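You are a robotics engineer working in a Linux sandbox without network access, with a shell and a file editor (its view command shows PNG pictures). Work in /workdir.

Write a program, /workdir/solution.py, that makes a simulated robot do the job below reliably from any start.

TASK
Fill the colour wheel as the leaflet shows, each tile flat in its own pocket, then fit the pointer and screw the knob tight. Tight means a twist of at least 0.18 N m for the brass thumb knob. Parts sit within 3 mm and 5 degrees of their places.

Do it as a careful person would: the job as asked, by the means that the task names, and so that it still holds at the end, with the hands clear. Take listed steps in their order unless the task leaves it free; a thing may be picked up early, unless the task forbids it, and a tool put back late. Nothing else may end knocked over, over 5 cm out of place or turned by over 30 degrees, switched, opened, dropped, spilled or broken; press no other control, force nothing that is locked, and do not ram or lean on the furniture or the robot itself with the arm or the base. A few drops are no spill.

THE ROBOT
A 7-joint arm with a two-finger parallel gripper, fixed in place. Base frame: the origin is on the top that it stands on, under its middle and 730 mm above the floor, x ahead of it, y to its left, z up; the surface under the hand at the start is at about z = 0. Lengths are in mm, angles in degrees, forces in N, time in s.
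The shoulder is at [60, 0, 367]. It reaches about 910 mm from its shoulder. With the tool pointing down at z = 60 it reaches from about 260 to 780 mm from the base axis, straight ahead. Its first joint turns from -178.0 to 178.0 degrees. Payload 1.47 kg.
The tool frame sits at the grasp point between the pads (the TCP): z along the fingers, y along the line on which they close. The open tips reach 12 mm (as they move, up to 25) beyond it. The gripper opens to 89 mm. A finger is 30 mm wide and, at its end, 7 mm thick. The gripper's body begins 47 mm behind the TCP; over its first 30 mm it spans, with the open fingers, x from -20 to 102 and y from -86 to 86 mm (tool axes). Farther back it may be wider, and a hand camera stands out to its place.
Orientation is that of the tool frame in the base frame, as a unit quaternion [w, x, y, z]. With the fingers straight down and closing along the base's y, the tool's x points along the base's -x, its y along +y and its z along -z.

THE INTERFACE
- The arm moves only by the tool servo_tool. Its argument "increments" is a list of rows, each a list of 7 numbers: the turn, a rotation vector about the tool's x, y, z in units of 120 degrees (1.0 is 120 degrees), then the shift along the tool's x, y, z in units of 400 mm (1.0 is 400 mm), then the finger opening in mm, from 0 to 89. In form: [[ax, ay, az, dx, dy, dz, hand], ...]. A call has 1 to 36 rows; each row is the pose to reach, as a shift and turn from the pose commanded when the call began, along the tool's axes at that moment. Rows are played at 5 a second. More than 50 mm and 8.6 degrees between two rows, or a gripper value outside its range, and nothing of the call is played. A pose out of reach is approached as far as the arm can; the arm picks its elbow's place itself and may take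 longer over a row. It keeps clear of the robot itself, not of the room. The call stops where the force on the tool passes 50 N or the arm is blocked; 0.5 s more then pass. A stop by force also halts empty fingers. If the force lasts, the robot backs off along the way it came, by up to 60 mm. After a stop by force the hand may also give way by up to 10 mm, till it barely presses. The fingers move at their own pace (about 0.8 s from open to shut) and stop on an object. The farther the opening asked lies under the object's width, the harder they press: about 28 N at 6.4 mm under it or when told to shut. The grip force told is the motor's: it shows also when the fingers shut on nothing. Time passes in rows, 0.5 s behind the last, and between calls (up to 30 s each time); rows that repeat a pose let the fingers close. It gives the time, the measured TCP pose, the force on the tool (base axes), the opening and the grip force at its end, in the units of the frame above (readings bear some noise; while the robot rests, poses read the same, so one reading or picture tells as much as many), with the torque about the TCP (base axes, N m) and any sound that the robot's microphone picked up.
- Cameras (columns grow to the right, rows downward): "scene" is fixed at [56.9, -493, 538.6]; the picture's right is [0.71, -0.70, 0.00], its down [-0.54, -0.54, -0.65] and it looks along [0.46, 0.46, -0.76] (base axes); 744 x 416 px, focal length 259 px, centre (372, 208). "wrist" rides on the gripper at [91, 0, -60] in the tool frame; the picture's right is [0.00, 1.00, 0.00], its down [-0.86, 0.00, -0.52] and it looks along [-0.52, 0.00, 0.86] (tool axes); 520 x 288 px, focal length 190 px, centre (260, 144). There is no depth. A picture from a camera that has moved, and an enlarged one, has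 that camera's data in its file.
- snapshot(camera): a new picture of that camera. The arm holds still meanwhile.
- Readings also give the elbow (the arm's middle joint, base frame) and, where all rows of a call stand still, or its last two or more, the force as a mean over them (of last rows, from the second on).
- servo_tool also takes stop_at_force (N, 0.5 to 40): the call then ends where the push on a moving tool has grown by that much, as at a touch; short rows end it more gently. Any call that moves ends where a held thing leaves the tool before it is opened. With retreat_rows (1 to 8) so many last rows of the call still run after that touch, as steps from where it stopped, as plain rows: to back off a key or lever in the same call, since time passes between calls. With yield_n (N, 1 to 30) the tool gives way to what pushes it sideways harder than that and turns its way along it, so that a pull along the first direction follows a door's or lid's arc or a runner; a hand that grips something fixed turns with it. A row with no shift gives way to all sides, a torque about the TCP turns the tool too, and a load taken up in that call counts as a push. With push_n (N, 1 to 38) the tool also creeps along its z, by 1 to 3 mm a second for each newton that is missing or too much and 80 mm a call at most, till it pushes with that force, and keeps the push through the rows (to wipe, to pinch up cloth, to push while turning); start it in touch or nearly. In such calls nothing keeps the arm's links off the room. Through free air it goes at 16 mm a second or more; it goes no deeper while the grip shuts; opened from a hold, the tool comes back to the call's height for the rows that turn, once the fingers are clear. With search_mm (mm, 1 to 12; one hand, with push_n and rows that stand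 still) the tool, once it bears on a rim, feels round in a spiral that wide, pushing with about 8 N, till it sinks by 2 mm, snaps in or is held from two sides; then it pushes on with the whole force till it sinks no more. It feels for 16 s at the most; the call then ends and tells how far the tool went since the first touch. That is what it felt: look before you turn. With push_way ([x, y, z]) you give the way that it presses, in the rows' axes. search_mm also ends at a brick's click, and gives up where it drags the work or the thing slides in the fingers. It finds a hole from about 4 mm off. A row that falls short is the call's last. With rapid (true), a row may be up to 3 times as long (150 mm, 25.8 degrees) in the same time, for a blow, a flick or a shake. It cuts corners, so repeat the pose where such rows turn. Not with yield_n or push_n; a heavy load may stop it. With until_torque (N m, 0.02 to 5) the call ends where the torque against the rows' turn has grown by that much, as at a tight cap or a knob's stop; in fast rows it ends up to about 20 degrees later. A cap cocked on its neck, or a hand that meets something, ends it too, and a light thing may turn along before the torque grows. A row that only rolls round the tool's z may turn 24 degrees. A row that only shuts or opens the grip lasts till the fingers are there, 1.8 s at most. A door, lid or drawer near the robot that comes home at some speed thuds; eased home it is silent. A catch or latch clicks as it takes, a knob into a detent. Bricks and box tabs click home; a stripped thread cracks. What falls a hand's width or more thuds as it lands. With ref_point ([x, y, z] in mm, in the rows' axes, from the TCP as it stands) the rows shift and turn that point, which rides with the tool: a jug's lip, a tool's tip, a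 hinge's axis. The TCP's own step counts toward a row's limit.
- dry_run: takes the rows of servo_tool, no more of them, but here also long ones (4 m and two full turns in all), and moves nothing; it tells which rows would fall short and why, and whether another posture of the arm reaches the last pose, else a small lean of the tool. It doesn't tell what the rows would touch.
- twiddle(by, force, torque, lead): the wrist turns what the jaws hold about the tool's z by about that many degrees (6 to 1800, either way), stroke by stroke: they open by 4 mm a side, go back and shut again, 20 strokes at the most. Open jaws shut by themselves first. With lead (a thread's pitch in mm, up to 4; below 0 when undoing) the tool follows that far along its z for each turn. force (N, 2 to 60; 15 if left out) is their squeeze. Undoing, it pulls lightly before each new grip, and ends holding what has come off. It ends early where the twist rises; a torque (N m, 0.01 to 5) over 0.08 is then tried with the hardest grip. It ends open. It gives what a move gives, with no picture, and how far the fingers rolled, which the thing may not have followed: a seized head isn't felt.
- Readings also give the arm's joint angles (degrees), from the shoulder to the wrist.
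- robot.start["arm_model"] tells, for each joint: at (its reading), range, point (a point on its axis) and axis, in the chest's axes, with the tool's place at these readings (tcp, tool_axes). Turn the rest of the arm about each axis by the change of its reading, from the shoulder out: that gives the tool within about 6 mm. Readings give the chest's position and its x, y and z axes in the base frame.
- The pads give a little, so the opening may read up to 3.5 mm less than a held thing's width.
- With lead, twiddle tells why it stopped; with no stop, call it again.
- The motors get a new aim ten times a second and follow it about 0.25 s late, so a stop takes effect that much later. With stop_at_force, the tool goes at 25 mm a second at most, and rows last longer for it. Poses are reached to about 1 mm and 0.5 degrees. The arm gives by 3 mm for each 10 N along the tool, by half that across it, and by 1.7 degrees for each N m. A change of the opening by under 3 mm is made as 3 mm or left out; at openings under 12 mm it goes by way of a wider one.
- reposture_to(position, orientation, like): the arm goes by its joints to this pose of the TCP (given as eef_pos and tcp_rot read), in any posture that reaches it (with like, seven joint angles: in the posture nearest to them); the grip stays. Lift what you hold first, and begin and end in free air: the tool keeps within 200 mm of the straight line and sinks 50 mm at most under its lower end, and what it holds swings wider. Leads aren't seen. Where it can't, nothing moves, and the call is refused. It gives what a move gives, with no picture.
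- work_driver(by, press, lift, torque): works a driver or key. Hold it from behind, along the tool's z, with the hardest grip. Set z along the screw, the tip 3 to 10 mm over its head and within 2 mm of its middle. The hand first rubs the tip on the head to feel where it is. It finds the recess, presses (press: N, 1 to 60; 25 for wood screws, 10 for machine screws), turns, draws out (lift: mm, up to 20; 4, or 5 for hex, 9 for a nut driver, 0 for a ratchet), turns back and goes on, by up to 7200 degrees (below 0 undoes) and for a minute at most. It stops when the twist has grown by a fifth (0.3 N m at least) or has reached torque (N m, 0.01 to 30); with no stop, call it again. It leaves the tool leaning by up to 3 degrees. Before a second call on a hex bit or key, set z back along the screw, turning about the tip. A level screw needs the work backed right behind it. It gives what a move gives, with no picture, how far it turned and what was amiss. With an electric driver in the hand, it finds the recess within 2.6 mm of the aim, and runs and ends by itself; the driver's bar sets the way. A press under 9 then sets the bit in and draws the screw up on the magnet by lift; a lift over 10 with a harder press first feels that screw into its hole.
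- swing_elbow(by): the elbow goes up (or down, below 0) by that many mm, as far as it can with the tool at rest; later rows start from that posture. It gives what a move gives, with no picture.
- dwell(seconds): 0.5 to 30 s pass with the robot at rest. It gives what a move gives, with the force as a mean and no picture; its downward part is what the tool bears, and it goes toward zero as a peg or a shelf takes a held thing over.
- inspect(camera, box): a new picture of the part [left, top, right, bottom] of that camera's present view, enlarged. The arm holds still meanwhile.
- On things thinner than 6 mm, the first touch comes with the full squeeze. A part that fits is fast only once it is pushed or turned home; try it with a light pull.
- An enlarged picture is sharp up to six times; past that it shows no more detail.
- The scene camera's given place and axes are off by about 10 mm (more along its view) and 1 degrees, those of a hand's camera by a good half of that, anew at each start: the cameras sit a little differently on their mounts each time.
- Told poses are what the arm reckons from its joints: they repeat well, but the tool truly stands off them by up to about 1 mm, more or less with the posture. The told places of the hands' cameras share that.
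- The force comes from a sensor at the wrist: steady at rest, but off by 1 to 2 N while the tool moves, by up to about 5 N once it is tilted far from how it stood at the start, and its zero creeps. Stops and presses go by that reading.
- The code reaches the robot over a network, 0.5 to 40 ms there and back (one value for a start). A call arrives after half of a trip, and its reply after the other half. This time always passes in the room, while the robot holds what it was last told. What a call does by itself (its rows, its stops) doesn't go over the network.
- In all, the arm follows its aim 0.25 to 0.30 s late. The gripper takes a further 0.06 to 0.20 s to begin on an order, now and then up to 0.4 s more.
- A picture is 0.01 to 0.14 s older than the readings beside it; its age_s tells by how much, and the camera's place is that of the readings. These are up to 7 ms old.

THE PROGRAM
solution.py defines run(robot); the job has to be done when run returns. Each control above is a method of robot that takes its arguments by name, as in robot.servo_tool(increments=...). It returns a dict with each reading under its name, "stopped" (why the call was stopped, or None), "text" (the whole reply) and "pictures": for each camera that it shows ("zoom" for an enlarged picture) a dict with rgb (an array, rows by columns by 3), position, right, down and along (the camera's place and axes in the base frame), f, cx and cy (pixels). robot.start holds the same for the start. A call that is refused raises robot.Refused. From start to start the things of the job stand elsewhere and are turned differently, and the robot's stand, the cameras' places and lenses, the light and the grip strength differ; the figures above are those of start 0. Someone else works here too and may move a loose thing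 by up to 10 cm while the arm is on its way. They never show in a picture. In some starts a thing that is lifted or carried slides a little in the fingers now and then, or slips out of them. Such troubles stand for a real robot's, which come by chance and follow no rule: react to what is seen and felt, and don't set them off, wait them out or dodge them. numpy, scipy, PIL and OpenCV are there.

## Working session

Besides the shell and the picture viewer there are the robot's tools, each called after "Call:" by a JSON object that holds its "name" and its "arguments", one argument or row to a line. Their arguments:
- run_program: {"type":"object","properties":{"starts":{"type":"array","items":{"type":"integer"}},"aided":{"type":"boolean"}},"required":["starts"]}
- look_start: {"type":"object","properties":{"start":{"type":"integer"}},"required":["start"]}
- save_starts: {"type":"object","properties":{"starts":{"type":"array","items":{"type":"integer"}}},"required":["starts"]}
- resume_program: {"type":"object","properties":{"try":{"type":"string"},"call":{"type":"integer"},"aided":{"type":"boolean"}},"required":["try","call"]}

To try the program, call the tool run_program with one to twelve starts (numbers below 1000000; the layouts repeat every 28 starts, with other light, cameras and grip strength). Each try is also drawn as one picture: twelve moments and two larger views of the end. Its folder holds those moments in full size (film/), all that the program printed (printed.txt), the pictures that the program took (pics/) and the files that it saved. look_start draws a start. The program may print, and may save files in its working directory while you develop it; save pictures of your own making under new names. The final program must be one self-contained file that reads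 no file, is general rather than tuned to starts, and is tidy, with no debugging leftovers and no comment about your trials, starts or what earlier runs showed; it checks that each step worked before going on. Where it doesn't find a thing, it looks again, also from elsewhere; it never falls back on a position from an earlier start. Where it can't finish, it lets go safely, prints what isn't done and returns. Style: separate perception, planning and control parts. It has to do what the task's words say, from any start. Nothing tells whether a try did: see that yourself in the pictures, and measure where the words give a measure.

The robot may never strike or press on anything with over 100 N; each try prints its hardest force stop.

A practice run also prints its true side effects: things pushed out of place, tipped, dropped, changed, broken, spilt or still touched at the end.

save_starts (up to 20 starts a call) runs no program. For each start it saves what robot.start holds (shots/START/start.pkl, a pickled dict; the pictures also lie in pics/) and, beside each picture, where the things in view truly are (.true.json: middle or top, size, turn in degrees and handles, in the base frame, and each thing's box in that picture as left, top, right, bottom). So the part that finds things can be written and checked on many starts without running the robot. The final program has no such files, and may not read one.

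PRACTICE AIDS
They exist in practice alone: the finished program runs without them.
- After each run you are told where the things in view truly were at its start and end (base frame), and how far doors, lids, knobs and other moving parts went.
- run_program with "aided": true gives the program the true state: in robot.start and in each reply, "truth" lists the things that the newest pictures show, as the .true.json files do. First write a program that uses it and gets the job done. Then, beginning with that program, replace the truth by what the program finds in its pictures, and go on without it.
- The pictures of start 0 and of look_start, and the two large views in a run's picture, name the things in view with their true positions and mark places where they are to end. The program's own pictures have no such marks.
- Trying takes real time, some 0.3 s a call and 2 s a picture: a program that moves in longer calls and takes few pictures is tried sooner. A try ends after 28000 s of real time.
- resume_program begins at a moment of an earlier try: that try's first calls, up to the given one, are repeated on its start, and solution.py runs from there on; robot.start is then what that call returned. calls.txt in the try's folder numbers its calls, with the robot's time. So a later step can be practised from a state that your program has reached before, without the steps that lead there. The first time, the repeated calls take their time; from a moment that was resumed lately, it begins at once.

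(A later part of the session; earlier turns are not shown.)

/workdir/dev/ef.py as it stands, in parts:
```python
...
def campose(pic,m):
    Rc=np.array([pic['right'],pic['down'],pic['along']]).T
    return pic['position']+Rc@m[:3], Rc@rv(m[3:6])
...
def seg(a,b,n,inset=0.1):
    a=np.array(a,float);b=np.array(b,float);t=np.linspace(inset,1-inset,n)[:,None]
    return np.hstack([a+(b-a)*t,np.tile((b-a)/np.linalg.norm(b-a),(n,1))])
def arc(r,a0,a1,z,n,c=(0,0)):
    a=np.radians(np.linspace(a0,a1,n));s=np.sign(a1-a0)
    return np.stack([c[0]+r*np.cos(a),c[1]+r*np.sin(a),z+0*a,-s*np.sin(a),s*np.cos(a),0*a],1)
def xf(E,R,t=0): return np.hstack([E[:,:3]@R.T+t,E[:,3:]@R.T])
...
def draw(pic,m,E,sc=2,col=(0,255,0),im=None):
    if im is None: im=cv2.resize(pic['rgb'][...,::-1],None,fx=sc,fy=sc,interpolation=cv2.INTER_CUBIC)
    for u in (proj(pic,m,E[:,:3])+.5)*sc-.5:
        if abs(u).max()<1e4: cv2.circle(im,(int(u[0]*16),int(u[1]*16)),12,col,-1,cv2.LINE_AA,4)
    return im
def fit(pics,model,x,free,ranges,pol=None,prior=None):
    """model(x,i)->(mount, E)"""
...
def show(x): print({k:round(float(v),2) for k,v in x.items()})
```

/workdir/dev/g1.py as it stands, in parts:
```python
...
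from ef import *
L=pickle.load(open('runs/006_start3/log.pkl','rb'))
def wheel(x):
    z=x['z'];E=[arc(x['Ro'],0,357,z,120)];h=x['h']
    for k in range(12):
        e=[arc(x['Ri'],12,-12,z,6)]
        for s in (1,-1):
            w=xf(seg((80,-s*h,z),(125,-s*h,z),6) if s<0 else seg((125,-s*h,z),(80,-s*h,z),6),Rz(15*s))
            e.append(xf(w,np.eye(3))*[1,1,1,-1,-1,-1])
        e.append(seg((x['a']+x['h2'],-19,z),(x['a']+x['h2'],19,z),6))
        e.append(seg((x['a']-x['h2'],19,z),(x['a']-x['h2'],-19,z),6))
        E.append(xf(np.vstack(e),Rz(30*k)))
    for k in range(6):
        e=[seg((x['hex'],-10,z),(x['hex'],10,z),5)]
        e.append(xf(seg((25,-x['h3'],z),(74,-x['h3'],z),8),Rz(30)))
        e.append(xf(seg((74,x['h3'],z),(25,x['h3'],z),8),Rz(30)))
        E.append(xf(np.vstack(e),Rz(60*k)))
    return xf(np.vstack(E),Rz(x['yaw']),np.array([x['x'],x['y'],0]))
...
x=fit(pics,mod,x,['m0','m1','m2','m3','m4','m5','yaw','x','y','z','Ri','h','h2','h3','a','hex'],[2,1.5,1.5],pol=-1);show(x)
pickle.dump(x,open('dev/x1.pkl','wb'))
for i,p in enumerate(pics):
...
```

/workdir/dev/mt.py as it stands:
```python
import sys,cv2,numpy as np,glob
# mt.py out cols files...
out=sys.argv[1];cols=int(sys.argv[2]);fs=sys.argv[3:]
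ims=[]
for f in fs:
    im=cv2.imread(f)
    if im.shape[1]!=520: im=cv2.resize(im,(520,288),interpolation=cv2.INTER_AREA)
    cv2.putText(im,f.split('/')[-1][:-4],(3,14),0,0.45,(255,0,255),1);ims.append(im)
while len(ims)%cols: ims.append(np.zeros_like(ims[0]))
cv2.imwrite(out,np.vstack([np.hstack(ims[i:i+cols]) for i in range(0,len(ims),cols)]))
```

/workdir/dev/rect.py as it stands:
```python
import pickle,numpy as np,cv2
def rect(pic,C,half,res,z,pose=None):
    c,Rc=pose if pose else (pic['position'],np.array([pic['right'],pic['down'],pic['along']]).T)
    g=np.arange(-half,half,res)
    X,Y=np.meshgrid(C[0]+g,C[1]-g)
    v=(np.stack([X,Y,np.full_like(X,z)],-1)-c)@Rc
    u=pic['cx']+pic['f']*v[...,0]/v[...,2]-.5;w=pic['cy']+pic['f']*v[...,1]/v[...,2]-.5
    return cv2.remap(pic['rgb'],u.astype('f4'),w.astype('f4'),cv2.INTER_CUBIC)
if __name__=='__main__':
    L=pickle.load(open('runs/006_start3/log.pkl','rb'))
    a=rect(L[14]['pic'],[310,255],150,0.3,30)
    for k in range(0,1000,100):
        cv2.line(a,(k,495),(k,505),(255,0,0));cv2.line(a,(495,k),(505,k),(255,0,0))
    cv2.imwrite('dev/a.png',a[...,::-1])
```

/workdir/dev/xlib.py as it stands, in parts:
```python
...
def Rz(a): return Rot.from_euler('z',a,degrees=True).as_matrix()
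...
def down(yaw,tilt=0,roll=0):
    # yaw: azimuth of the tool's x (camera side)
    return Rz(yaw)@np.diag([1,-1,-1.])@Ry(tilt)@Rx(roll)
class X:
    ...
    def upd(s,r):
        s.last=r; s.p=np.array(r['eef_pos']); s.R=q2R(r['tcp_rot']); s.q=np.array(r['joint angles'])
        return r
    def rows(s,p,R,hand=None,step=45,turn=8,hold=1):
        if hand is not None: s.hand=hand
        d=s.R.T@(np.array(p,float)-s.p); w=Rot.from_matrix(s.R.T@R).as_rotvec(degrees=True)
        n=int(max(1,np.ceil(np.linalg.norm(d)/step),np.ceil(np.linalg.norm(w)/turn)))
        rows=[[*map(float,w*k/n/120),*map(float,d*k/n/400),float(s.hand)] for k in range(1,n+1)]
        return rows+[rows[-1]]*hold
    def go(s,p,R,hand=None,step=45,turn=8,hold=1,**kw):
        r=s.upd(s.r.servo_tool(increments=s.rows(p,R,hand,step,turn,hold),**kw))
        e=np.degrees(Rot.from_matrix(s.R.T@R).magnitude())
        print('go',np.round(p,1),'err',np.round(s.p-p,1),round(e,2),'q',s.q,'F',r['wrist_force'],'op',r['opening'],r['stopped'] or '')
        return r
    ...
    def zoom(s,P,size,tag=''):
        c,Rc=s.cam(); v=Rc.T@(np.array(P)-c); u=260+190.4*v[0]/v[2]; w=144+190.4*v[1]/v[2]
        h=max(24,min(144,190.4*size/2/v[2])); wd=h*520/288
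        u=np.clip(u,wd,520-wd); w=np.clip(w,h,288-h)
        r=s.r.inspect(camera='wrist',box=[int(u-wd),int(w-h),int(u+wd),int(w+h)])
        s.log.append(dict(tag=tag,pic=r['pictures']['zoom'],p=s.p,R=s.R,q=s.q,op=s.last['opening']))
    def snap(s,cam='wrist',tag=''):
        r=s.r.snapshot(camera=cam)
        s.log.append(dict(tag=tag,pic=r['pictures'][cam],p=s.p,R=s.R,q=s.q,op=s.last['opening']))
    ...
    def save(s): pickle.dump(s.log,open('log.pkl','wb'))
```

View /workdir/dev/a.png

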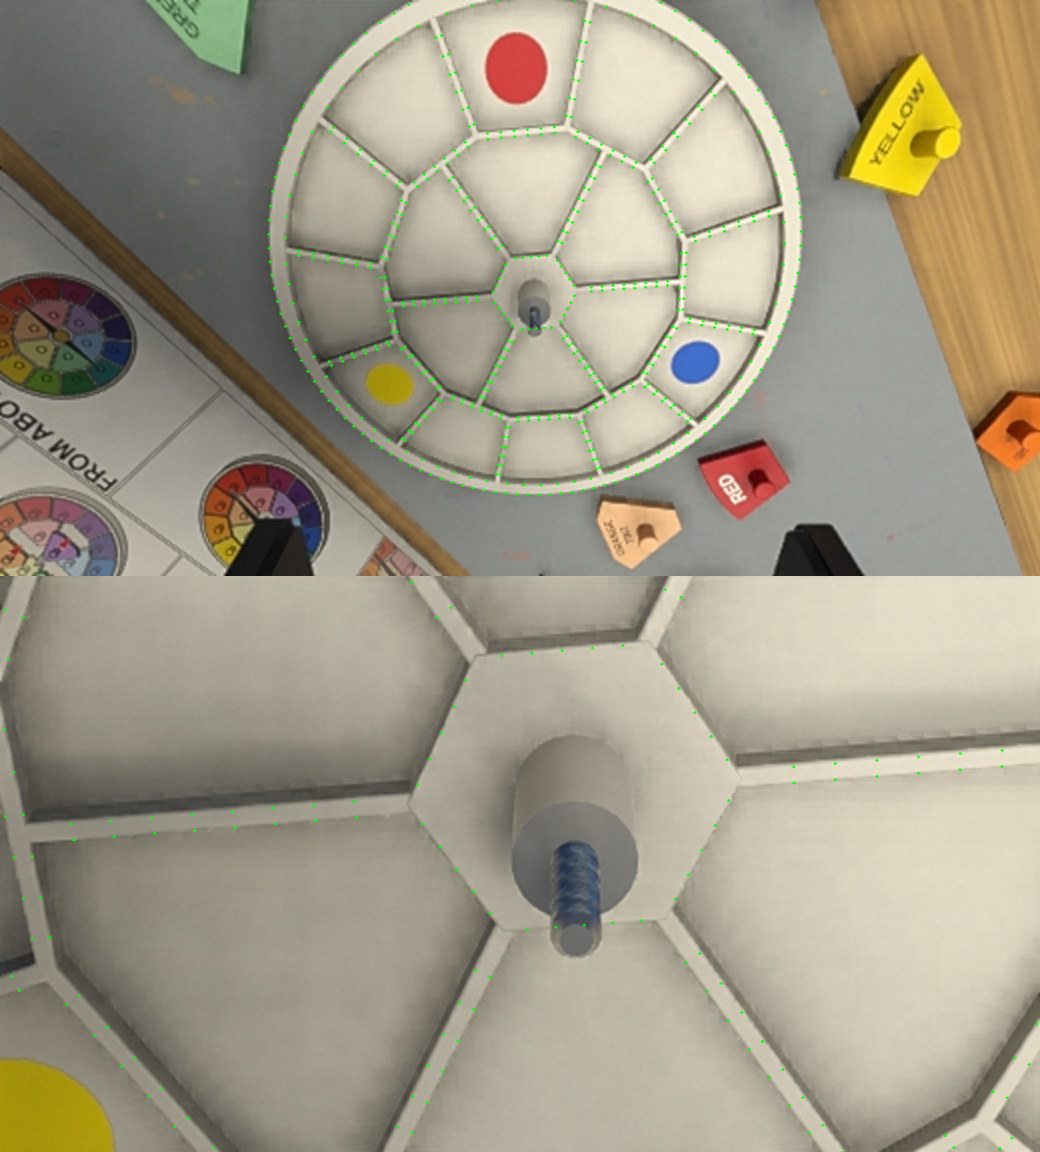

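```bash
cd /workdir; cat >> dev/xlib.py <<'E'
PT=np.array([[60,0,367],[60,0,367],[60,0,660],[112.5,0,660],[35,0,1002.5],[35,0,1002.5],[-41,0,1099.5]],float)
AX=np.array([[0,0,1],[0,1,0]]*3+[[0,0,1]],float)
def fk(q):
    R=np.eye(3);t=np.zeros(3);P=[];A=[]
    for i in range(7):
        P.append(R@PT[i]+t);A.append(R@AX[i])
        r=Rot.from_rotvec(AX[i]*np.radians(q[i])).as_matrix()
        t=t+R@(PT[i]-r@PT[i]);R=R@r
    return R@np.array([-41,0,1249.3])+t,R@np.diag([-1,-1,1.]),np.array(P),np.array(A)
def ik(p,R):
    p=np.array(p,float)
    az=np.degrees(np.arctan2(p[1],p[0]-60));yaw=np.degrees(np.arctan2(R[1,0],R[0,0]))
    q=np.array([az,20,0,120,0,40,(az-yaw+180)%360-180.])
    W=np.array([0,0,1,0,.3,0,0.])
    for it in range(100):
        a,Ra,P,A=fk(q)
        e=np.r_[(p-a)/300,Rot.from_matrix(R@Ra.T).as_rotvec()]
        J=np.vstack([np.cross(A,a-P).T/300,A.T])
        dq=np.linalg.solve(J.T@J+np.diag(W)*1e-4+1e-3*np.eye(7),J.T@e-1e-4*W*np.radians(q))
        q=q+np.degrees(dq/max(1,abs(dq).max()/.3))
    return q,np.linalg.norm(e)*300
def R2q(R):
    x,y,z,w=Rot.from_matrix(R).as_quat();return [float(w),float(x),float(y),float(z)]
def jump(s,p,R):
    q,e=ik(p,R);t=s.last['time_s']
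    try: r=s.upd(s.r.reposture_to(position=[float(v) for v in p],orientation=R2q(R),like=[float(v) for v in q]))
    except s.r.Refused as ex: print('refused',np.round(p),np.round(q),round(e,1),ex);return False
    print('jump',np.round(p),'err',np.round(s.p-p,1),'want',np.round(q),'got',np.round(s.q),'dt',round(r['time_s']-t,1),r['stopped'] or '');return True
X.jump=jump
E
cat dev/xlib.py - > solution.py <<'E'
def run(robot):
    x=X(robot); C=np.array([310,255,30.])
    t=time.time()
    x.jump([310,255,260],down(45)); print(x.last['text']); print(time.time()-t)
    for yaw in (165,45,-75,45):
        x.go([310,255,260],down(yaw),turn=23); x.zoom(C,300,'wheel')
    x.go([271,500,150],down(90))
    x.go([271,60,150],down(0))
    x.go([430,-196,150],down(-90))
    x.go([310,255,150],down(45))
    x.jump([310,255,150],down(45))
    # oblique post
    x.go([310,255,115],down(135)); x.zoom([310,255,60],80,'post')
    x.go([260,305,100],down(135)); x.zoom([310,255,60],80,'post');x.zoom([240,325,30],80,'pocket')
    # pointer
    P=np.array([440,535,25])
    x.go([400,450,150],down(135))
    for yaw,d,h in ((180,-80,100),(180,-20,45),(90,-20,50)):
        x.go(P+Rz(yaw)@[d,0,h],down(yaw)); x.zoom(P,130,'pointer'); x.zoom(P,50,'hub')
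    for P in ([271,450,22],[350,450,22]):
        for yaw in (180,90):
            x.go(np.array(P)+Rz(yaw)@[0,0,55],down(yaw)); x.zoom(P,70,'tile')
    x.go([350,300,200],down(90))
    x.jump([380,-160,150],down(0)); x.snap()
    x.jump([380,-160,150],down(-90)); x.snap()
    print(robot.snapshot(camera='wrist')['truth'][-3:])
    x.jump([300,-35,150],down(0))
    for tilt in (0,-15,-30,15,30):
        t=time.time()
        r=robot.dry_run(increments=x.rows([184,-35,40],down(0,tilt),hold=0)); print(tilt,r['text'],{k:v for k,v in r.items() if k not in('text','truth')},time.time()-t)
    x.save()
E
```

```text
(no output)
```

Call:
{"name": "run_program", "arguments": {
  "starts": [3],
  "aided": true
}}

```text
start 3: the program ran to its end; ended at 60 s after 49 calls; force stops 0; side effects: none; picture: runs/007_start3/film.png
truly, at the start (base frame, mm): colour wheel base middle [310.0, 255.0, 51.0], turned -90.0 degrees; yellow tile middle [117.0, 301.0, 20.0], turned -152.0 degrees; yellow orange tile middle [390.0, -28.0, 25.0], turned -65.0 degrees; orange tile middle [105.0, 525.0, 13.0], turned 36.0 degrees; red orange tile middle [355.0, 640.0, 25.0], turned -90.0 degrees; red tile middle [271.0, 450.0, 25.0], turned -88.0 degrees; red violet tile middle [271.0, 62.0, 25.0], turned -76.0 degrees; violet tile middle [214.0, 681.0, 25.0], turned 99.0 degrees; blue violet tile middle [393.0, 718.0, 19.0], turned -173.0 degrees; blue tile middle [271.0, 590.0, 25.0], turned -107.0 degrees; blue green tile middle [432.0, -196.0, 21.0], turned 8.0 degrees; green tile middle [188.0, -131.0, 25.0], turned -99.0 degrees; yellow green tile middle [283.0, -164.0, 25.0], turned -66.0 degrees; yellow tint tile middle [477.0, -24.0, 25.0], turned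 -73.0 degrees; orange tint tile middle [350.0, 450.0, 25.0], turned -103.0 degrees; red tint tile middle [184.0, -35.0, 25.0], turned -90.0 degrees
truly, at the end (base frame, mm): colour wheel base middle [310.0, 255.0, 51.0], turned -90.0 degrees; yellow tile middle [117.0, 301.0, 20.0], turned -152.0 degrees; yellow orange tile middle [390.0, -28.0, 25.0], turned -65.0 degrees; orange tile middle [105.0, 525.0, 13.0], turned 36.0 degrees; red orange tile middle [355.0, 640.0, 25.0], turned -90.0 degrees; red tile middle [271.0, 450.0, 25.0], turned -88.0 degrees; red violet tile middle [271.0, 62.0, 25.0], turned -76.0 degrees; violet tile middle [214.0, 681.0, 25.0], turned 99.0 degrees; blue violet tile middle [393.0, 718.0, 19.0], turned -173.0 degrees; blue tile middle [271.0, 590.0, 25.0], turned -107.0 degrees; blue green tile middle [432.0, -196.0, 21.0], turned 8.0 degrees; green tile middle [188.0, -131.0, 25.0], turned -99.0 degrees; yellow green tile middle [283.0, -164.0, 25.0], turned -66.0 degrees; yellow tint tile middle [477.0, -24.0, 25.0], turned -73.0 degrees; orange tint tile middle [350.0, 450.0, 25.0], turned -103.0 degrees; red tint tile middle [184.0, -35.0, 25.0], turned -90.0 degrees
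3, 0.1] op 88.8 
jump [ 380 -160  150] err [-0.6 -0.2 -0.2] want [-27.  -1.   0. 152.  -0.  29. -27.] got [  5.  -1. -31. 152.  -1.  29. -26.] dt 2.4 
jump [ 380 -160  150] err [ 0.   0.1 -0.6] want [-27.  -1.   0. 152.   0.  29.  63.] got [  3.  -0. -30. 152.  -0.  29.  64.] dt 2.6 
[{'name': 'yellow tint tile', 'centre': [477.0, -24.0, 25.0], 'size': [71.0, 54.0, 25.0], 'yaw': -73.0, 'tilt': 0, 'foot_top_z': [12.0, 37.0]}, {'name': 'orange tint tile', 'centre': [350.0, 450.0, 25.0], 'size': [71.0, 54.0, 25.0], 'yaw': -103.0, 'tilt': 0, 'foot_top_z': [12.0, 37.0]}, {'name': 'red tint tile', 'centre': [184.0, -35.0, 25.0], 'size': [71.0, 54.0, 25.0], 'yaw': -90.0, 'tilt': 0, 'foot_top_z': [12.0, 37.0]}]
jump [300 -35 150] err [-0.4 -0.2 -0.1] want [ -8. -24.  -0. 174.  -0.  30.  -8.] got [ -8. -24.  -1. 174.  -1.  30.  -8.] dt 2.2 
0 would fall short: row 4 (row 4: the arm would meet the robot's body; short by 17.0 mm and 0.0 degrees; no clear posture reaches the last pose from here; it does with the tool turned by [15.0, 0.0, 0.0] degrees about the base axes) {'stopped': None, 'would fall short': "row 4 (row 4: the arm would meet the robot's body; short by 17.0 mm and 0.0 degrees; no clear posture reaches the last pose from here; it does with the tool turned by [15.0, 0.0, 0.0] degrees about the base axes)", 'pictures': {}} 0.40799665451049805
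-15 every row is in reach {'stopped': None, 'every row is in reach': '', 'pictures': {}} 0.16002964973449707
-30 every row is in reach {'stopped': None, 'every row is in reach': '', 'pictures': {}} 0.15920495986938477
15 would fall short: row 4 (row 4: the arm would meet the robot's body; short by 39.0 mm and 4.0 degrees; no clear posture reaches the last pose from here; it does with the tool turned by [0.0, 30.0, 0.0] degrees about the base axes) {'stopped': None, 'would fall short': "row 4 (row 4: the arm would meet the robot's body; short by 39.0 mm and 4.0 degrees; no clear posture reaches the last pose from here; it does with the tool turned by [0.0, 30.0, 0.0] degrees about the base axes)", 'pictures': {}} 0.28789401054382324
30 would fall short: row 2, 3, 4 (row 2: joint 4 at its end (1 is at the shoulder); short by 30.0 mm and 6.0 degrees; no clear posture reaches the last pose from here) {'stopped': None, 'would fall short': 'row 2, 3, 4 (row 2: joint 4 at its end (1 is at the shoulder); short by 30.0 mm and 6.0 degrees; no clear posture reaches the last pose from here)', 'pictures': {}} 0.3253288269042969
```

```bash
cd /workdir; head -42 runs/007_start3/printed.txt | cut -c1-190; python3 dev/mt.py dev/a.png 3 $(ls runs/007_start3/pics/*.png | tail -15)
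```

```text
jump [310 255 260] err [ 0.  -0.3 -0.2] want [ 46. -17.  -0. 146.  -0.  51.   1.] got [ 45. -17.   0. 146.   0.  51.   0.] dt 3.4 
time_s: 3.4
eef_pos: [310.0, 254.7, 259.8]
tcp_rot: [-0.001, 0.924, 0.382, 0.002]
wrist_force: [-0.2, 0.2, 0.1]
wrist_torque: [-0.03, -0.02, 0.0]
opening: 88.8
grasp_force: 0.0
joint angles: [45.0, -16.8, 0.5, 146.0, 0.2, 50.6, 0.5]
elbow: [34.9, -24.1, 663.1]
chest position: [-0.1, 0.1, 366.9]
chest axes: [[1.0, 0.0, 0.0], [0.0, 1.0, 0.0], [0.0, 0.0, 1.0]]
2.397705316543579
go [310 255 260] err [-0.1  0.3  0.4] 0.24 q [  59.3  -17.   -13.3  145.6   -5.2   51.2 -115.3] F [-0.1, 0.1, -0.1] op 88.8 
go [310 255 260] err [-0.1  0.1 -0.1] 0.48 q [ 44.3 -16.4   1.2 145.5   0.6  51.2   0.4] F [0.0, 0.5, 0.1] op 88.8 
go [310 255 260] err [ 0.4 -0.2  0. ] 0.4 q [ 26.4 -17.7  18.7 145.9   7.3  50.9 114.4] F [-0.2, 0.3, 0.0] op 88.8 
go [310 255 260] err [-0.3  0.3 -0.5] 0.46 q [ 4.360e+01 -1.630e+01  1.900e+00  1.455e+02  8.000e-01  5.120e+01
 -1.000e-01] F [-0.5, 0.6, 0.4] op 88.8 
go [271 500 150] err [ 0.4 -0.2 -0.2] 0.23 q [ 56.9  28.   10.9 111.   -7.8  41.6 -17.4] F [-0.3, 0.4, -0.1] op 88.8 
go [271  60 150] err [ 0.8 -0.1  0.6] 0.26 q [ 22.1 -31.   -9.8 178.4  -9.4  32.3  21.6] F [-0.4, 0.0, -0.4] op 88.8 
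go [ 430 -196  150] err [ 1.6 -0.3  0.4] 0.47 q [ -4.3  10.1 -22.9 138.8   6.7  32.3  57.4] F [-0.3, 0.4, 0.2] op 88.8 
go [310 255 150] err [-1.7  1.1  0.7] 0.56 q [ 36.2  -0.9   9.8 152.3  -0.5  28.4   1.2] F [-0.5, 0.1, 0.2] op 88.8 
jump [310 255 150] err [0.7 0.1 0.1] want [ 46.  -1.  -0. 152.   0.  29.   1.] got [ 36.  -1.  10. 152.   0.  29.  -0.] dt 0.9 
go [310 255 115] err [-0.8  0.2  0.4] 0.26 q [ 31.5   6.4  13.5 152.3  -4.5  21.7 -85.9] F [0.0, 0.5, 0.0] op 88.8 
go [260 305 100] err [-0.6 -0.7 -1. ] 0.12 q [ 39.1  11.   15.9 150.9  -9.2  18.7 -71.5] F [-0.1, 0.5, 0.1] op 88.8 
go [400 450 150] err [0.7 0.9 0.4] 0.12 q [ 41.3  31.7  13.  105.1  -9.7  44.1 -75.7] F [0.0, 0.7, 0.4] op 88.8 
go [520. 535. 125.] err [-0.5 -0.2 -0.3] 0.51 q [  40.9   66.    18.6   49.7  -18.7   66.9 -123.8] F [-0.2, 0.6, 0.3] op 88.8 
go [460. 535.  70.] err [0.5 0.4 0.2] 0.62 q [  40.8   60.5   18.8   70.3  -20.3   52.  -116.7] F [-0.6, 0.1, -0.1] op 88.8 
go [440. 515.  75.] err [-0.2 -0.1  0.2] 0.3 q [ 52.7  52.2   1.3  82.1  -1.6  45.6 -35.6] F [-0.1, 0.1, 0.1] op 88.8 
go [271. 450.  77.] err [-0.4 -0.4  0. ] 0.0 q [ 44.   32.7  20.  121.3 -22.1  29.4 -99.4] F [-0.1, 0.4, 0.3] op 88.8 
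go [271. 450.  77.] err [0.8 0.3 0.1] 0.32 q [ 60.6  30.9   3.9 121.6  -3.8  27.8 -22.6] F [0.1, -0.1, 0.1] op 88.8 
go [350. 450.  77.] err [-0.6  0.1  0.3] 0.34 q [  37.4   37.8   20.2  112.1  -22.9   33.9 -107.1] F [0.1, 0.2, 0.2] op 88.8 
go [350. 450.  77.] err [-0.1  0.3  0.3] 0.27 q [ 54.4  35.7   2.8 112.4  -2.8  32.1 -31. ] F [-0.2, 0.4, 0.1] op 88.8 
go [350 300 200] err [-0.2 -0.5  0.4] 0.0 q [ 4.360e+01  1.500e+00  2.300e+00  1.382e+02 -1.000e-01  4.020e+01
 -4.390e+01] F [0.0, 0.3, 0.1] op 88.8 
jump [ 380 -160  150] err [-0.6 -0.2 -0.2] want [-27.  -1.   0. 152.  -0.  29. -27.] got [  5.  -1. -31. 152.  -1.  29. -26.] dt 2.4 
jump [ 380 -160  150] err [ 0.   0.1 -0.6] want [-27.  -1.   0. 152.   0.  29.  63.] got [  3.  -0. -30. 152.  -0.  29.  64.] dt 2.6 
[{'name': 'yellow tint tile', 'centre': [477.0, -24.0, 25.0], 'size': [71.0, 54.0, 25.0], 'yaw': -73.0, 'tilt': 0, 'foot_top_z': [12.0, 37.0]}, {'name': 'orange tint tile', 'centre': [350.0,
jump [300 -35 150] err [-0.4 -0.2 -0.1] want [ -8. -24.  -0. 174.  -0.  30.  -8.] got [ -8. -24.  -1. 174.  -1.  30.  -8.] dt 2.2 
0 would fall short: row 4 (row 4: the arm would meet the robot's body; short by 17.0 mm and 0.0 degrees; no clear posture reaches the last pose from here; it does with the tool turned by [15
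-15 every row is in reach {'stopped': None, 'every row is in reach': '', 'pictures': {}} 0.16002964973449707
-30 every row is in reach {'stopped': None, 'every row is in reach': '', 'pictures': {}} 0.15920495986938477
```

View /workdir/dev/a.png

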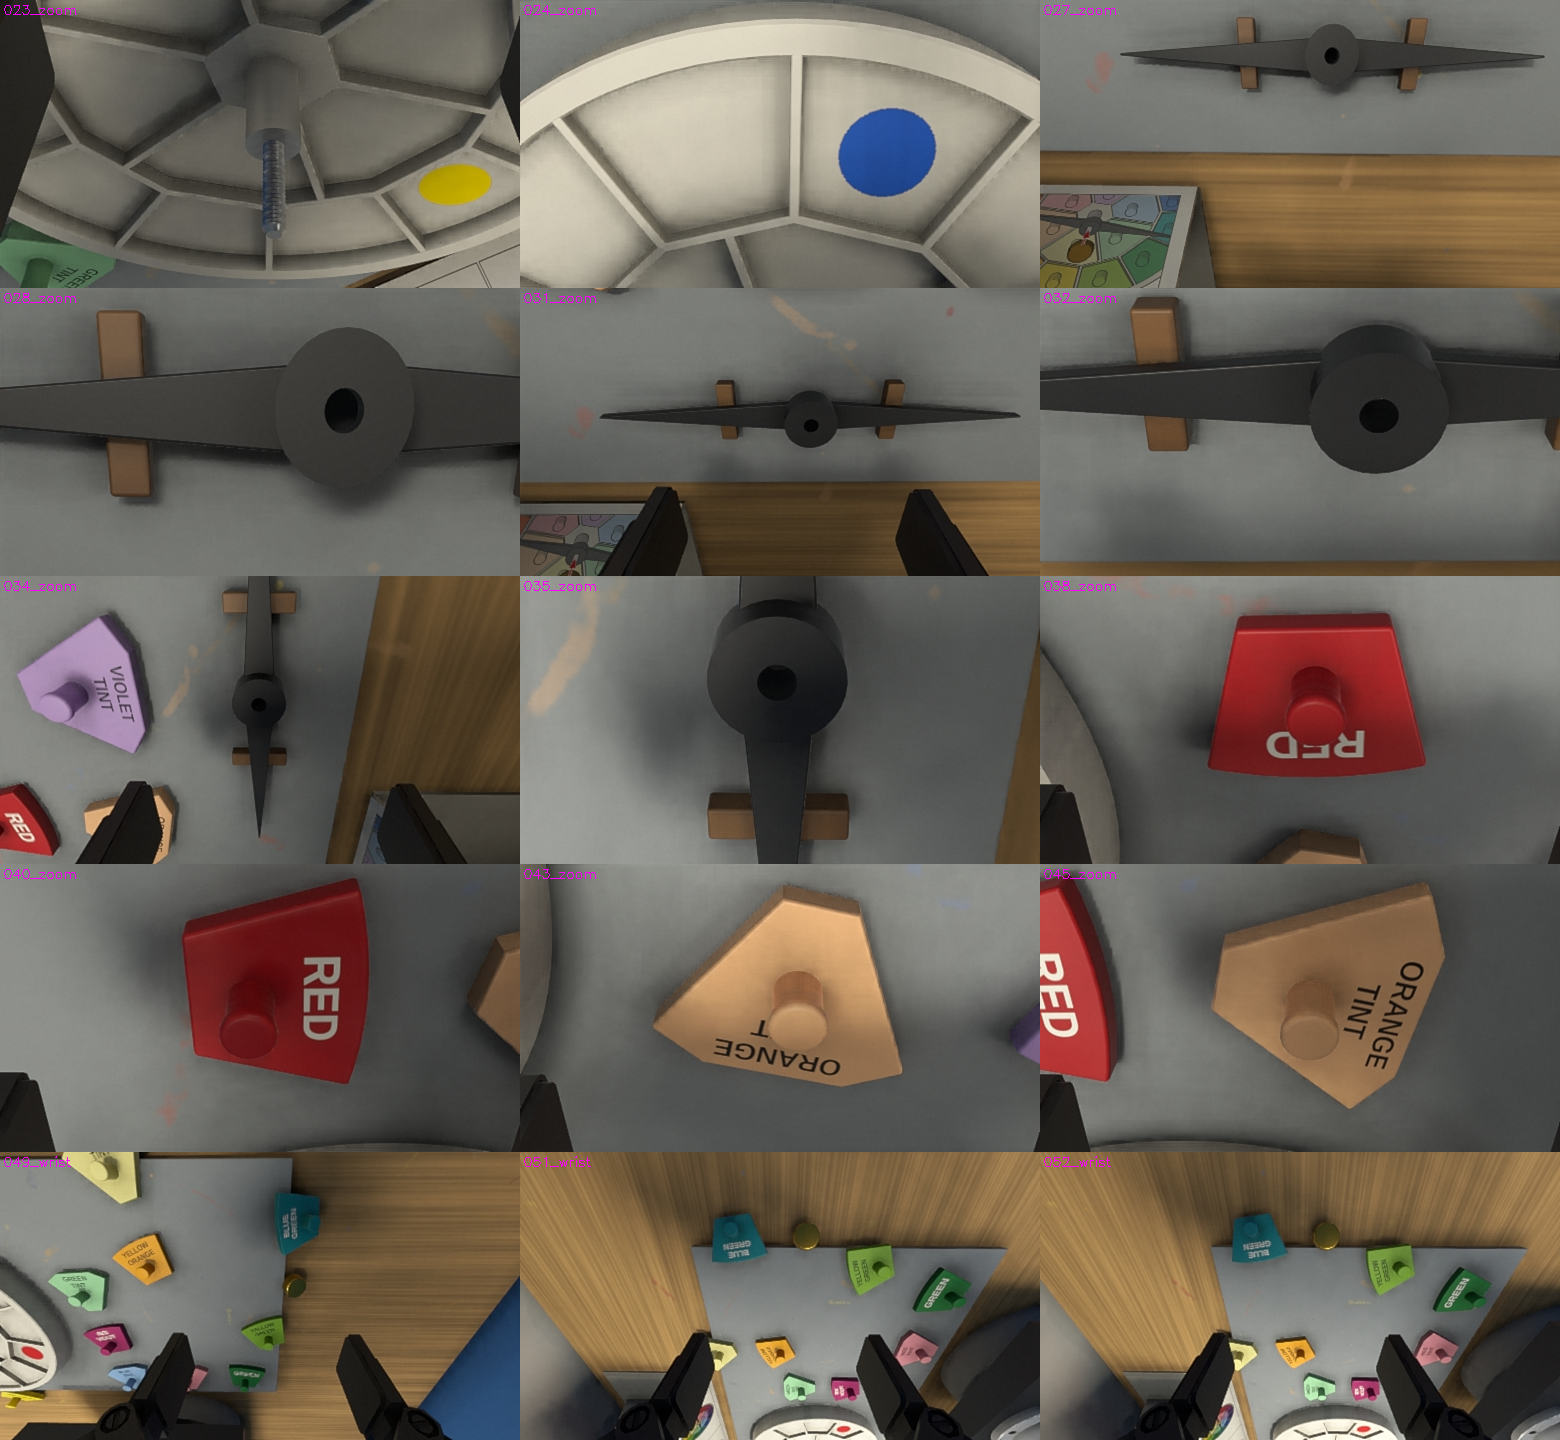

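```bash
cd /workdir; cat > dev/g2.py <<'E'
import sys;sys.path.insert(0,'dev')
from ef import *
from rect import rect
src=open('dev/g1.py').read();exec(src[src.index('def wheel'):src.index('x=dict')])
L=pickle.load(open('runs/007_start3/log.pkl','rb'));L6=pickle.load(open('runs/006_start3/log.pkl','rb'))
print([(i,l['tag']) for i,l in enumerate(L)])
x=pickle.load(open('dev/x1.pkl','rb'))
mm=lambda x:np.array([x[f'm{i}'] for i in range(6)])
pics=[l['pic'] for l in L[:4]]+[l['pic'] for l in L6[:16:2]]
mod=lambda x,i:(mm(x),wheel(x))
x['m1']-=(38.97-30)*.517;x['m2']+=(38.97-30)*.856;x['z']=30
x.update(x=310,y=255,yaw=0,m5=-.3)
x=fit(pics,mod,x,['m0','m1','m2','m3','m4','m5','yaw','x','y'],[4,3,2,2],pol=-1);show(x)
pickle.dump(x,open('dev/x2.pkl','wb'))
for i in (4,5,6):
    y=fit([L[i]['pic']],mod,x,['x','y','z','yaw'],[5,3,2,1.5],pol=-1);print([round(y[k]-x[k],2) for k in ['x','y','z','yaw']])
ims=[]
for i,C,z in ((13,[271,450],20),(14,[271,450],20),(15,[350,450],20),(16,[350,450],20)):
    p=L[i]['pic'];ims.append(rect(p,C,45,.2,z,campose(p,mm(x))))
a=np.hstack(ims[:2]);b=np.hstack(ims[2:]);p=L[7]['pic']
c=rect(p,[440,535],135,.3,30,campose(p,mm(x)))[:,350:550].transpose(1,0,2)
cv2.imwrite('dev/a.png',np.vstack([a,b,c])[...,::-1])
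E
python3 dev/g2.py
```

```text
[(0, 'wheel'), (1, 'wheel'), (2, 'wheel'), (3, 'wheel'), (4, 'post'), (5, 'post'), (6, 'pocket'), (7, 'pointer'), (8, 'hub'), (9, 'pointer'), (10, 'hub'), (11, 'pointer'), (12, 'hub'), (13, 'tile'), (14, 'tile'), (15, 'tile'), (16, 'tile'), (17, ''), (18, '')]
n 6253 med 0.228
{'z': 30.0, 'Ro': 135.0, 'Ri': 126.99, 'h': 1.21, 'h2': 1.22, 'h3': 1.15, 'a': 76.61, 'hex': 19.6, 'yaw': 0.98, 'x': 310.27, 'y': 255.54, 'm0': -4.46, 'm1': -2.24, 'm2': 1.03, 'm3': 0.04, 'm4': -0.03, 'm5': -1.19}
n 170 med 0.499
[np.float64(-0.48), np.float64(-0.85), np.float64(0.59), np.float64(-0.11)]
n 181 med 0.45
[np.float64(0.67), np.float64(-0.23), np.float64(0.45), np.float64(-0.12)]
n 84 med 0.487
[np.float64(0.36), np.float64(-0.13), np.float64(0.9), np.float64(-0.05)]
```

View /workdir/dev/a.png

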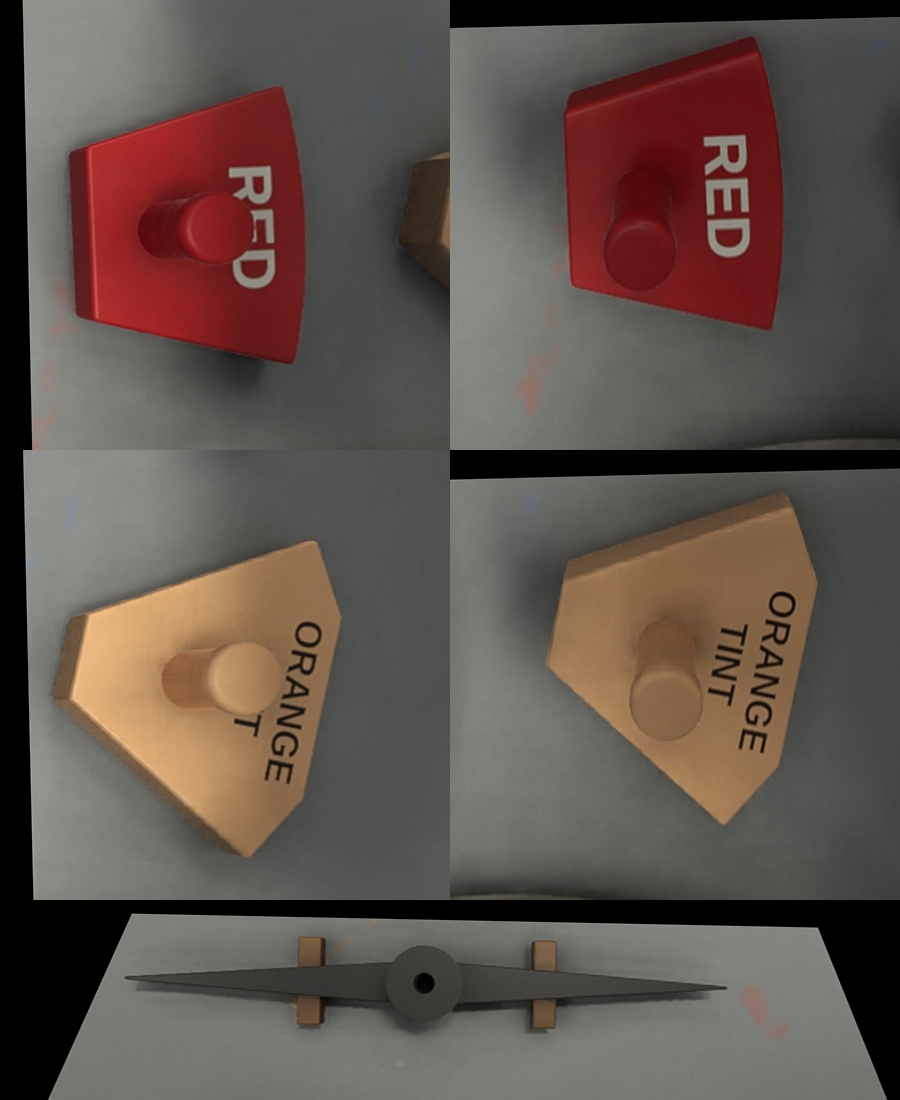

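```bash
cd /workdir; cat > dev/g3.py <<'E'
import sys;sys.path.insert(0,'dev')
from ef import *
from rect import rect
src=open('dev/g1.py').read();exec(src[src.index('def wheel'):src.index('x=dict')])
L=pickle.load(open('runs/007_start3/log.pkl','rb'));L6=pickle.load(open('runs/006_start3/log.pkl','rb'))
x=pickle.load(open('dev/x2.pkl','rb'))
mm=lambda x:np.array([x[f'm{i}'] for i in range(6)])
dz=9
x['m1']+=dz*.517;x['m2']-=dz*.856;x['z']+=dz
mod=lambda x,i:(mm(x),wheel(x))
ims=[]
for i in (4,5):
    y=fit([L[i]['pic']],mod,x,['x','y','z','yaw'],[5,3,2,1.5],pol=-1)
    p=L[i]['pic']
    E=np.vstack([arc(9,0,350,z,24,(y['x'],y['y'])) for z in (y['z'],64)]+[arc(3,0,330,z,12,(y['x'],y['y'])) for z in (64,89)])
    ims.append(draw(p,mm(y),np.vstack([E,wheel(y)]),sc=3)[:,480:1080])
a=np.hstack(ims)
ims=[]
for i,C,z in ((13,[271,450],20),(15,[350,450],20)):
    p=L[i]['pic'];ims.append(rect(p,C,45,.15,z,campose(p,mm(x)))[...,::-1])
cv2.imwrite('dev/a.png',np.vstack([a,np.hstack(ims)]))
E
python3 dev/g3.py
```

```text
n 165 med 0.481
n 186 med 0.462
```

View /workdir/dev/a.png

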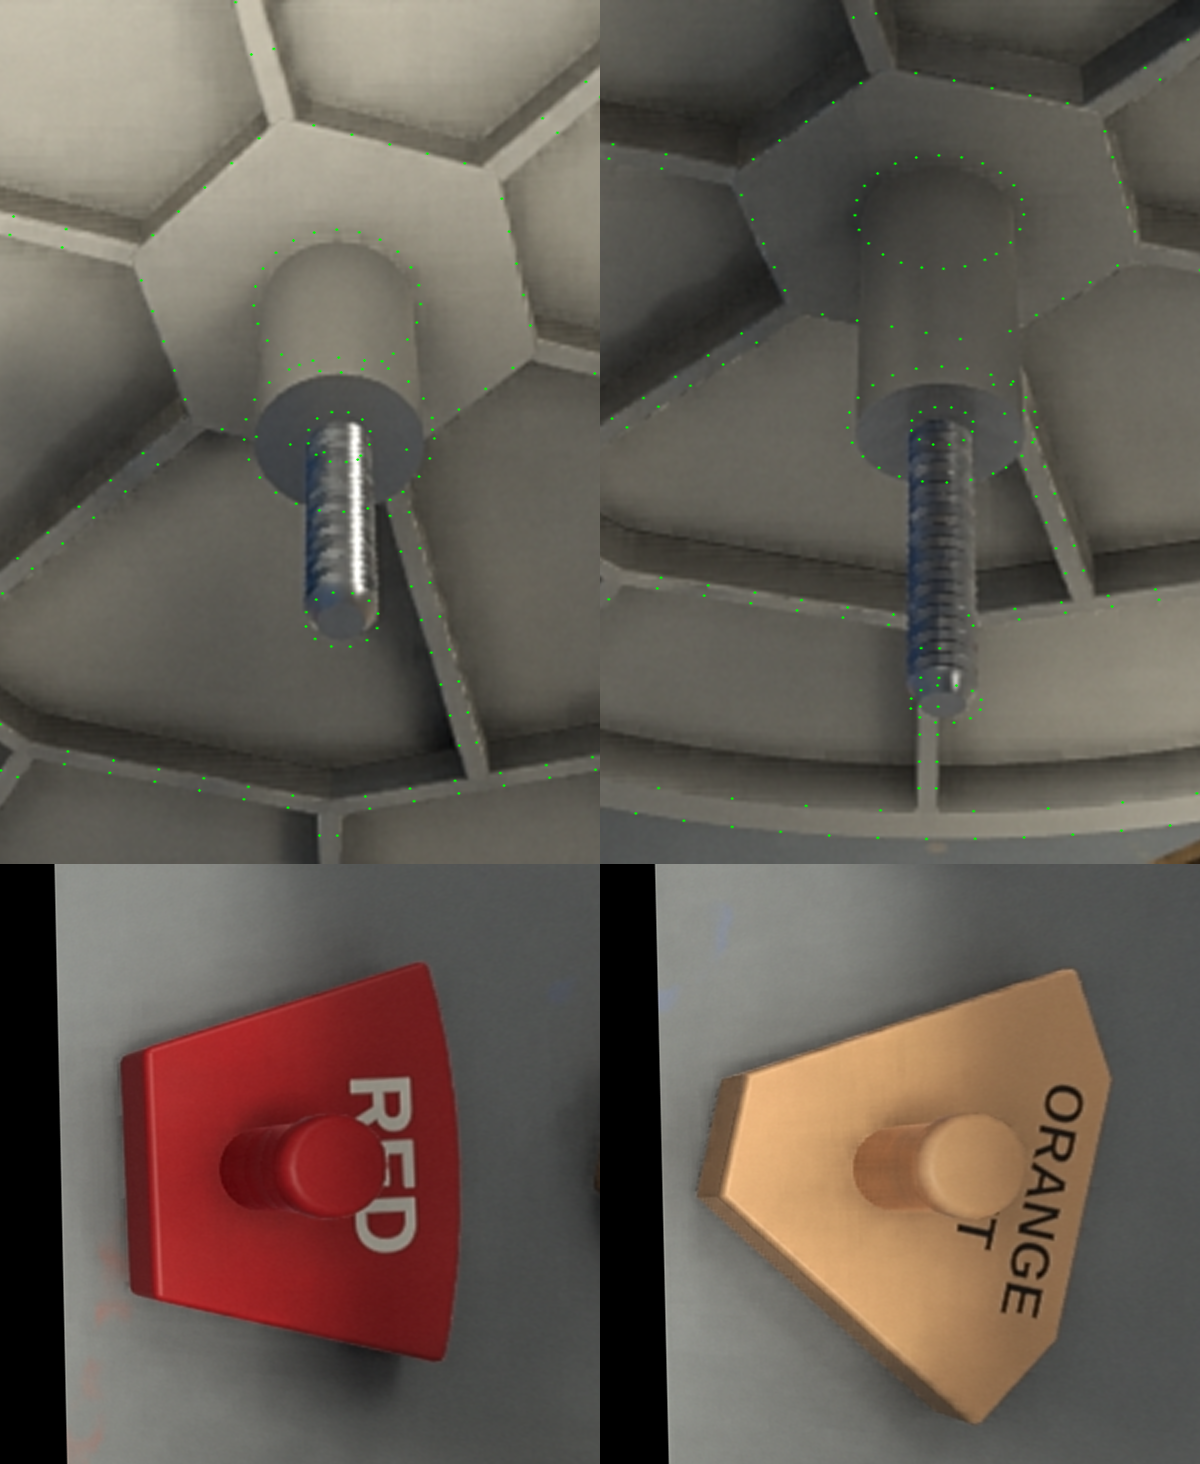

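```bash
cd /workdir; cat > dev/g4.py <<'E'
import sys;sys.path.insert(0,'dev')
from ef import *
from rect import rect
src=open('dev/g1.py').read();exec(src[src.index('def wheel'):src.index('x=dict')])
L=pickle.load(open('runs/007_start3/log.pkl','rb'));L6=pickle.load(open('runs/006_start3/log.pkl','rb'))
x=pickle.load(open('dev/x2.pkl','rb'))
mm=lambda x:np.array([x[f'm{i}'] for i in range(6)])
dz=9.5
x['m1']+=dz*.517;x['m2']-=dz*.856;x['z']+=dz
pickle.dump(x,open('dev/x3.pkl','wb'))
m=mm(x)
def outline(kind,c):
    g=1.2+c;s15,c15=np.sin(np.radians(15)),np.cos(np.radians(15))
    if kind==0:
        a=77.8+c;y0=(a*s15-g)/c15;R=127-c;am=15-np.degrees(np.arcsin(g/R))
        an=np.radians(np.linspace(-am,am,7))
        return np.vstack([[a,-y0],np.c_[R*np.cos(an),R*np.sin(an)],[a,y0]])
    a=19.6+c;y0=(a*.5-g)/.866;A=75.4-c
    p=np.array([[a,y0],[A*.866+g*.5,A*.5-g*.866],[A,A*s15/c15]])
    return np.vstack([p*[1,-1],p[::-1]])
def tile(kind,y,i,pic,vis):
    O=outline(kind,y['c']);R=Rz(y[f'a{i}']);t=np.array([y[f'x{i}'],y[f'y{i}'],y[f'z{i}']]);k0=np.array([(102,48)[kind],0])
    O=O-k0;E=[];t0=y['t']
    cam=vis
    for a,b in zip(O,np.roll(O,-1,0)):
        n=max(2,int(np.linalg.norm(b-a)/3));d=b-a;nrm=np.array([d[1],-d[0]])
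        E.append(seg((*a,t0),(*b,t0),n,.15))
        if nrm@(cam[:2]-a)/np.linalg.norm(nrm)>20: E.append(seg((*a,0),(*b,0),n,.15))
    an=np.degrees(np.arctan2(cam[1],cam[0]))
    E.append(arc(y['r'],an+100,an+260,y['h'],14,(y['k'],0)))
    E.append(arc(y['r'],an-80,an+80,t0,14,(y['k'],0)))
    return xf(np.vstack(E),R,t)
ims=[]
for kind,pics,C,a in ((0,[L[13],L[14],L6[16]],(271,450),2),(1,[L[15],L[16],L6[18]],(350,450),-13)):
    pics=[l['pic'] for l in pics]
    y=dict(c=1,t=7.5,r=7,h=25,k=-1)
    for i in range(3): y.update({f'x{i}':C[0],f'y{i}':C[1],f'z{i}':12,f'a{i}':a+1})
    vis=[Rz(-a)@(p['position']-[*C,12]) for p in pics]
    mod=lambda y,i:(m,tile(kind,y,i,pics[i],vis[i]))
    fr=[k+str(i) for k in 'xya' for i in range(3)]
    y=fit(pics,mod,y,fr,[14,8,5]);y=fit(pics,mod,y,fr+['z0','z1','z2','t','k'],[4,3]);y=fit(pics,mod,y,fr+['z0','z1','z2','t','k','r','h'],[4,3,2]);show(y)
    ims.append(np.hstack([draw(pics[i],*mod(y,i))[:,220:820] for i in range(2)]))
cv2.imwrite('dev/a.png',np.vstack(ims))
# pocket depth
p=L[6]['pic'];y=fit([p],lambda x,i:(mm(x),wheel(x)),x,['x','y','z','yaw'],[5,3,2,1.5],pol=-1)
y.update(d=6,rr=100,r=13.5)
y=fit([p],lambda y,i:(m,xf(arc(y['r'],0,350,y['z']-y['d'],36,(y['rr'],0)),Rz(120+y['yaw']),np.array([y['x'],y['y'],0]))),y,['d','r','rr'],[8,4,2]);show(y)
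E
python3 dev/g4.py
```

```text
n 235 med 0.376
n 225 med 0.303
n 198 med 0.293
{'c': 1.0, 't': 7.72, 'r': 7.15, 'h': 24.12, 'k': -1.63, 'x0': 272.37, 'y0': 449.36, 'z0': 11.2, 'a0': 2.47, 'x1': 270.77, 'y1': 449.01, 'z1': 11.49, 'a1': 2.35, 'x2': 271.06, 'y2': 449.66, 'z2': 11.56, 'a2': 2.47}
n 271 med 0.614
n 270 med 0.173
n 260 med 0.135
{'c': 1.0, 't': 7.64, 'r': 6.19, 'h': 25.39, 'k': -2.7, 'x0': 351.67, 'y0': 448.62, 'z0': 12.78, 'a0': -12.1, 'x1': 351.02, 'y1': 448.84, 'z1': 12.67, 'a1': -12.12, 'x2': 351.25, 'y2': 448.92, 'z2': 12.25, 'a2': -12.04}
n 82 med 0.462
n 36 med 0.043
{'z': 40.36, 'Ro': 135.0, 'Ri': 126.99, 'h': 1.21, 'h2': 1.22, 'h3': 1.15, 'a': 76.61, 'hex': 19.6, 'yaw': 0.95, 'x': 310.65, 'y': 255.4, 'm0': -4.46, 'm1': 2.67, 'm2': -7.1, 'm3': 0.04, 'm4': -0.03, 'm5': -1.19, 'd': 5.22, 'rr': 100.99, 'r': 13.71}
```

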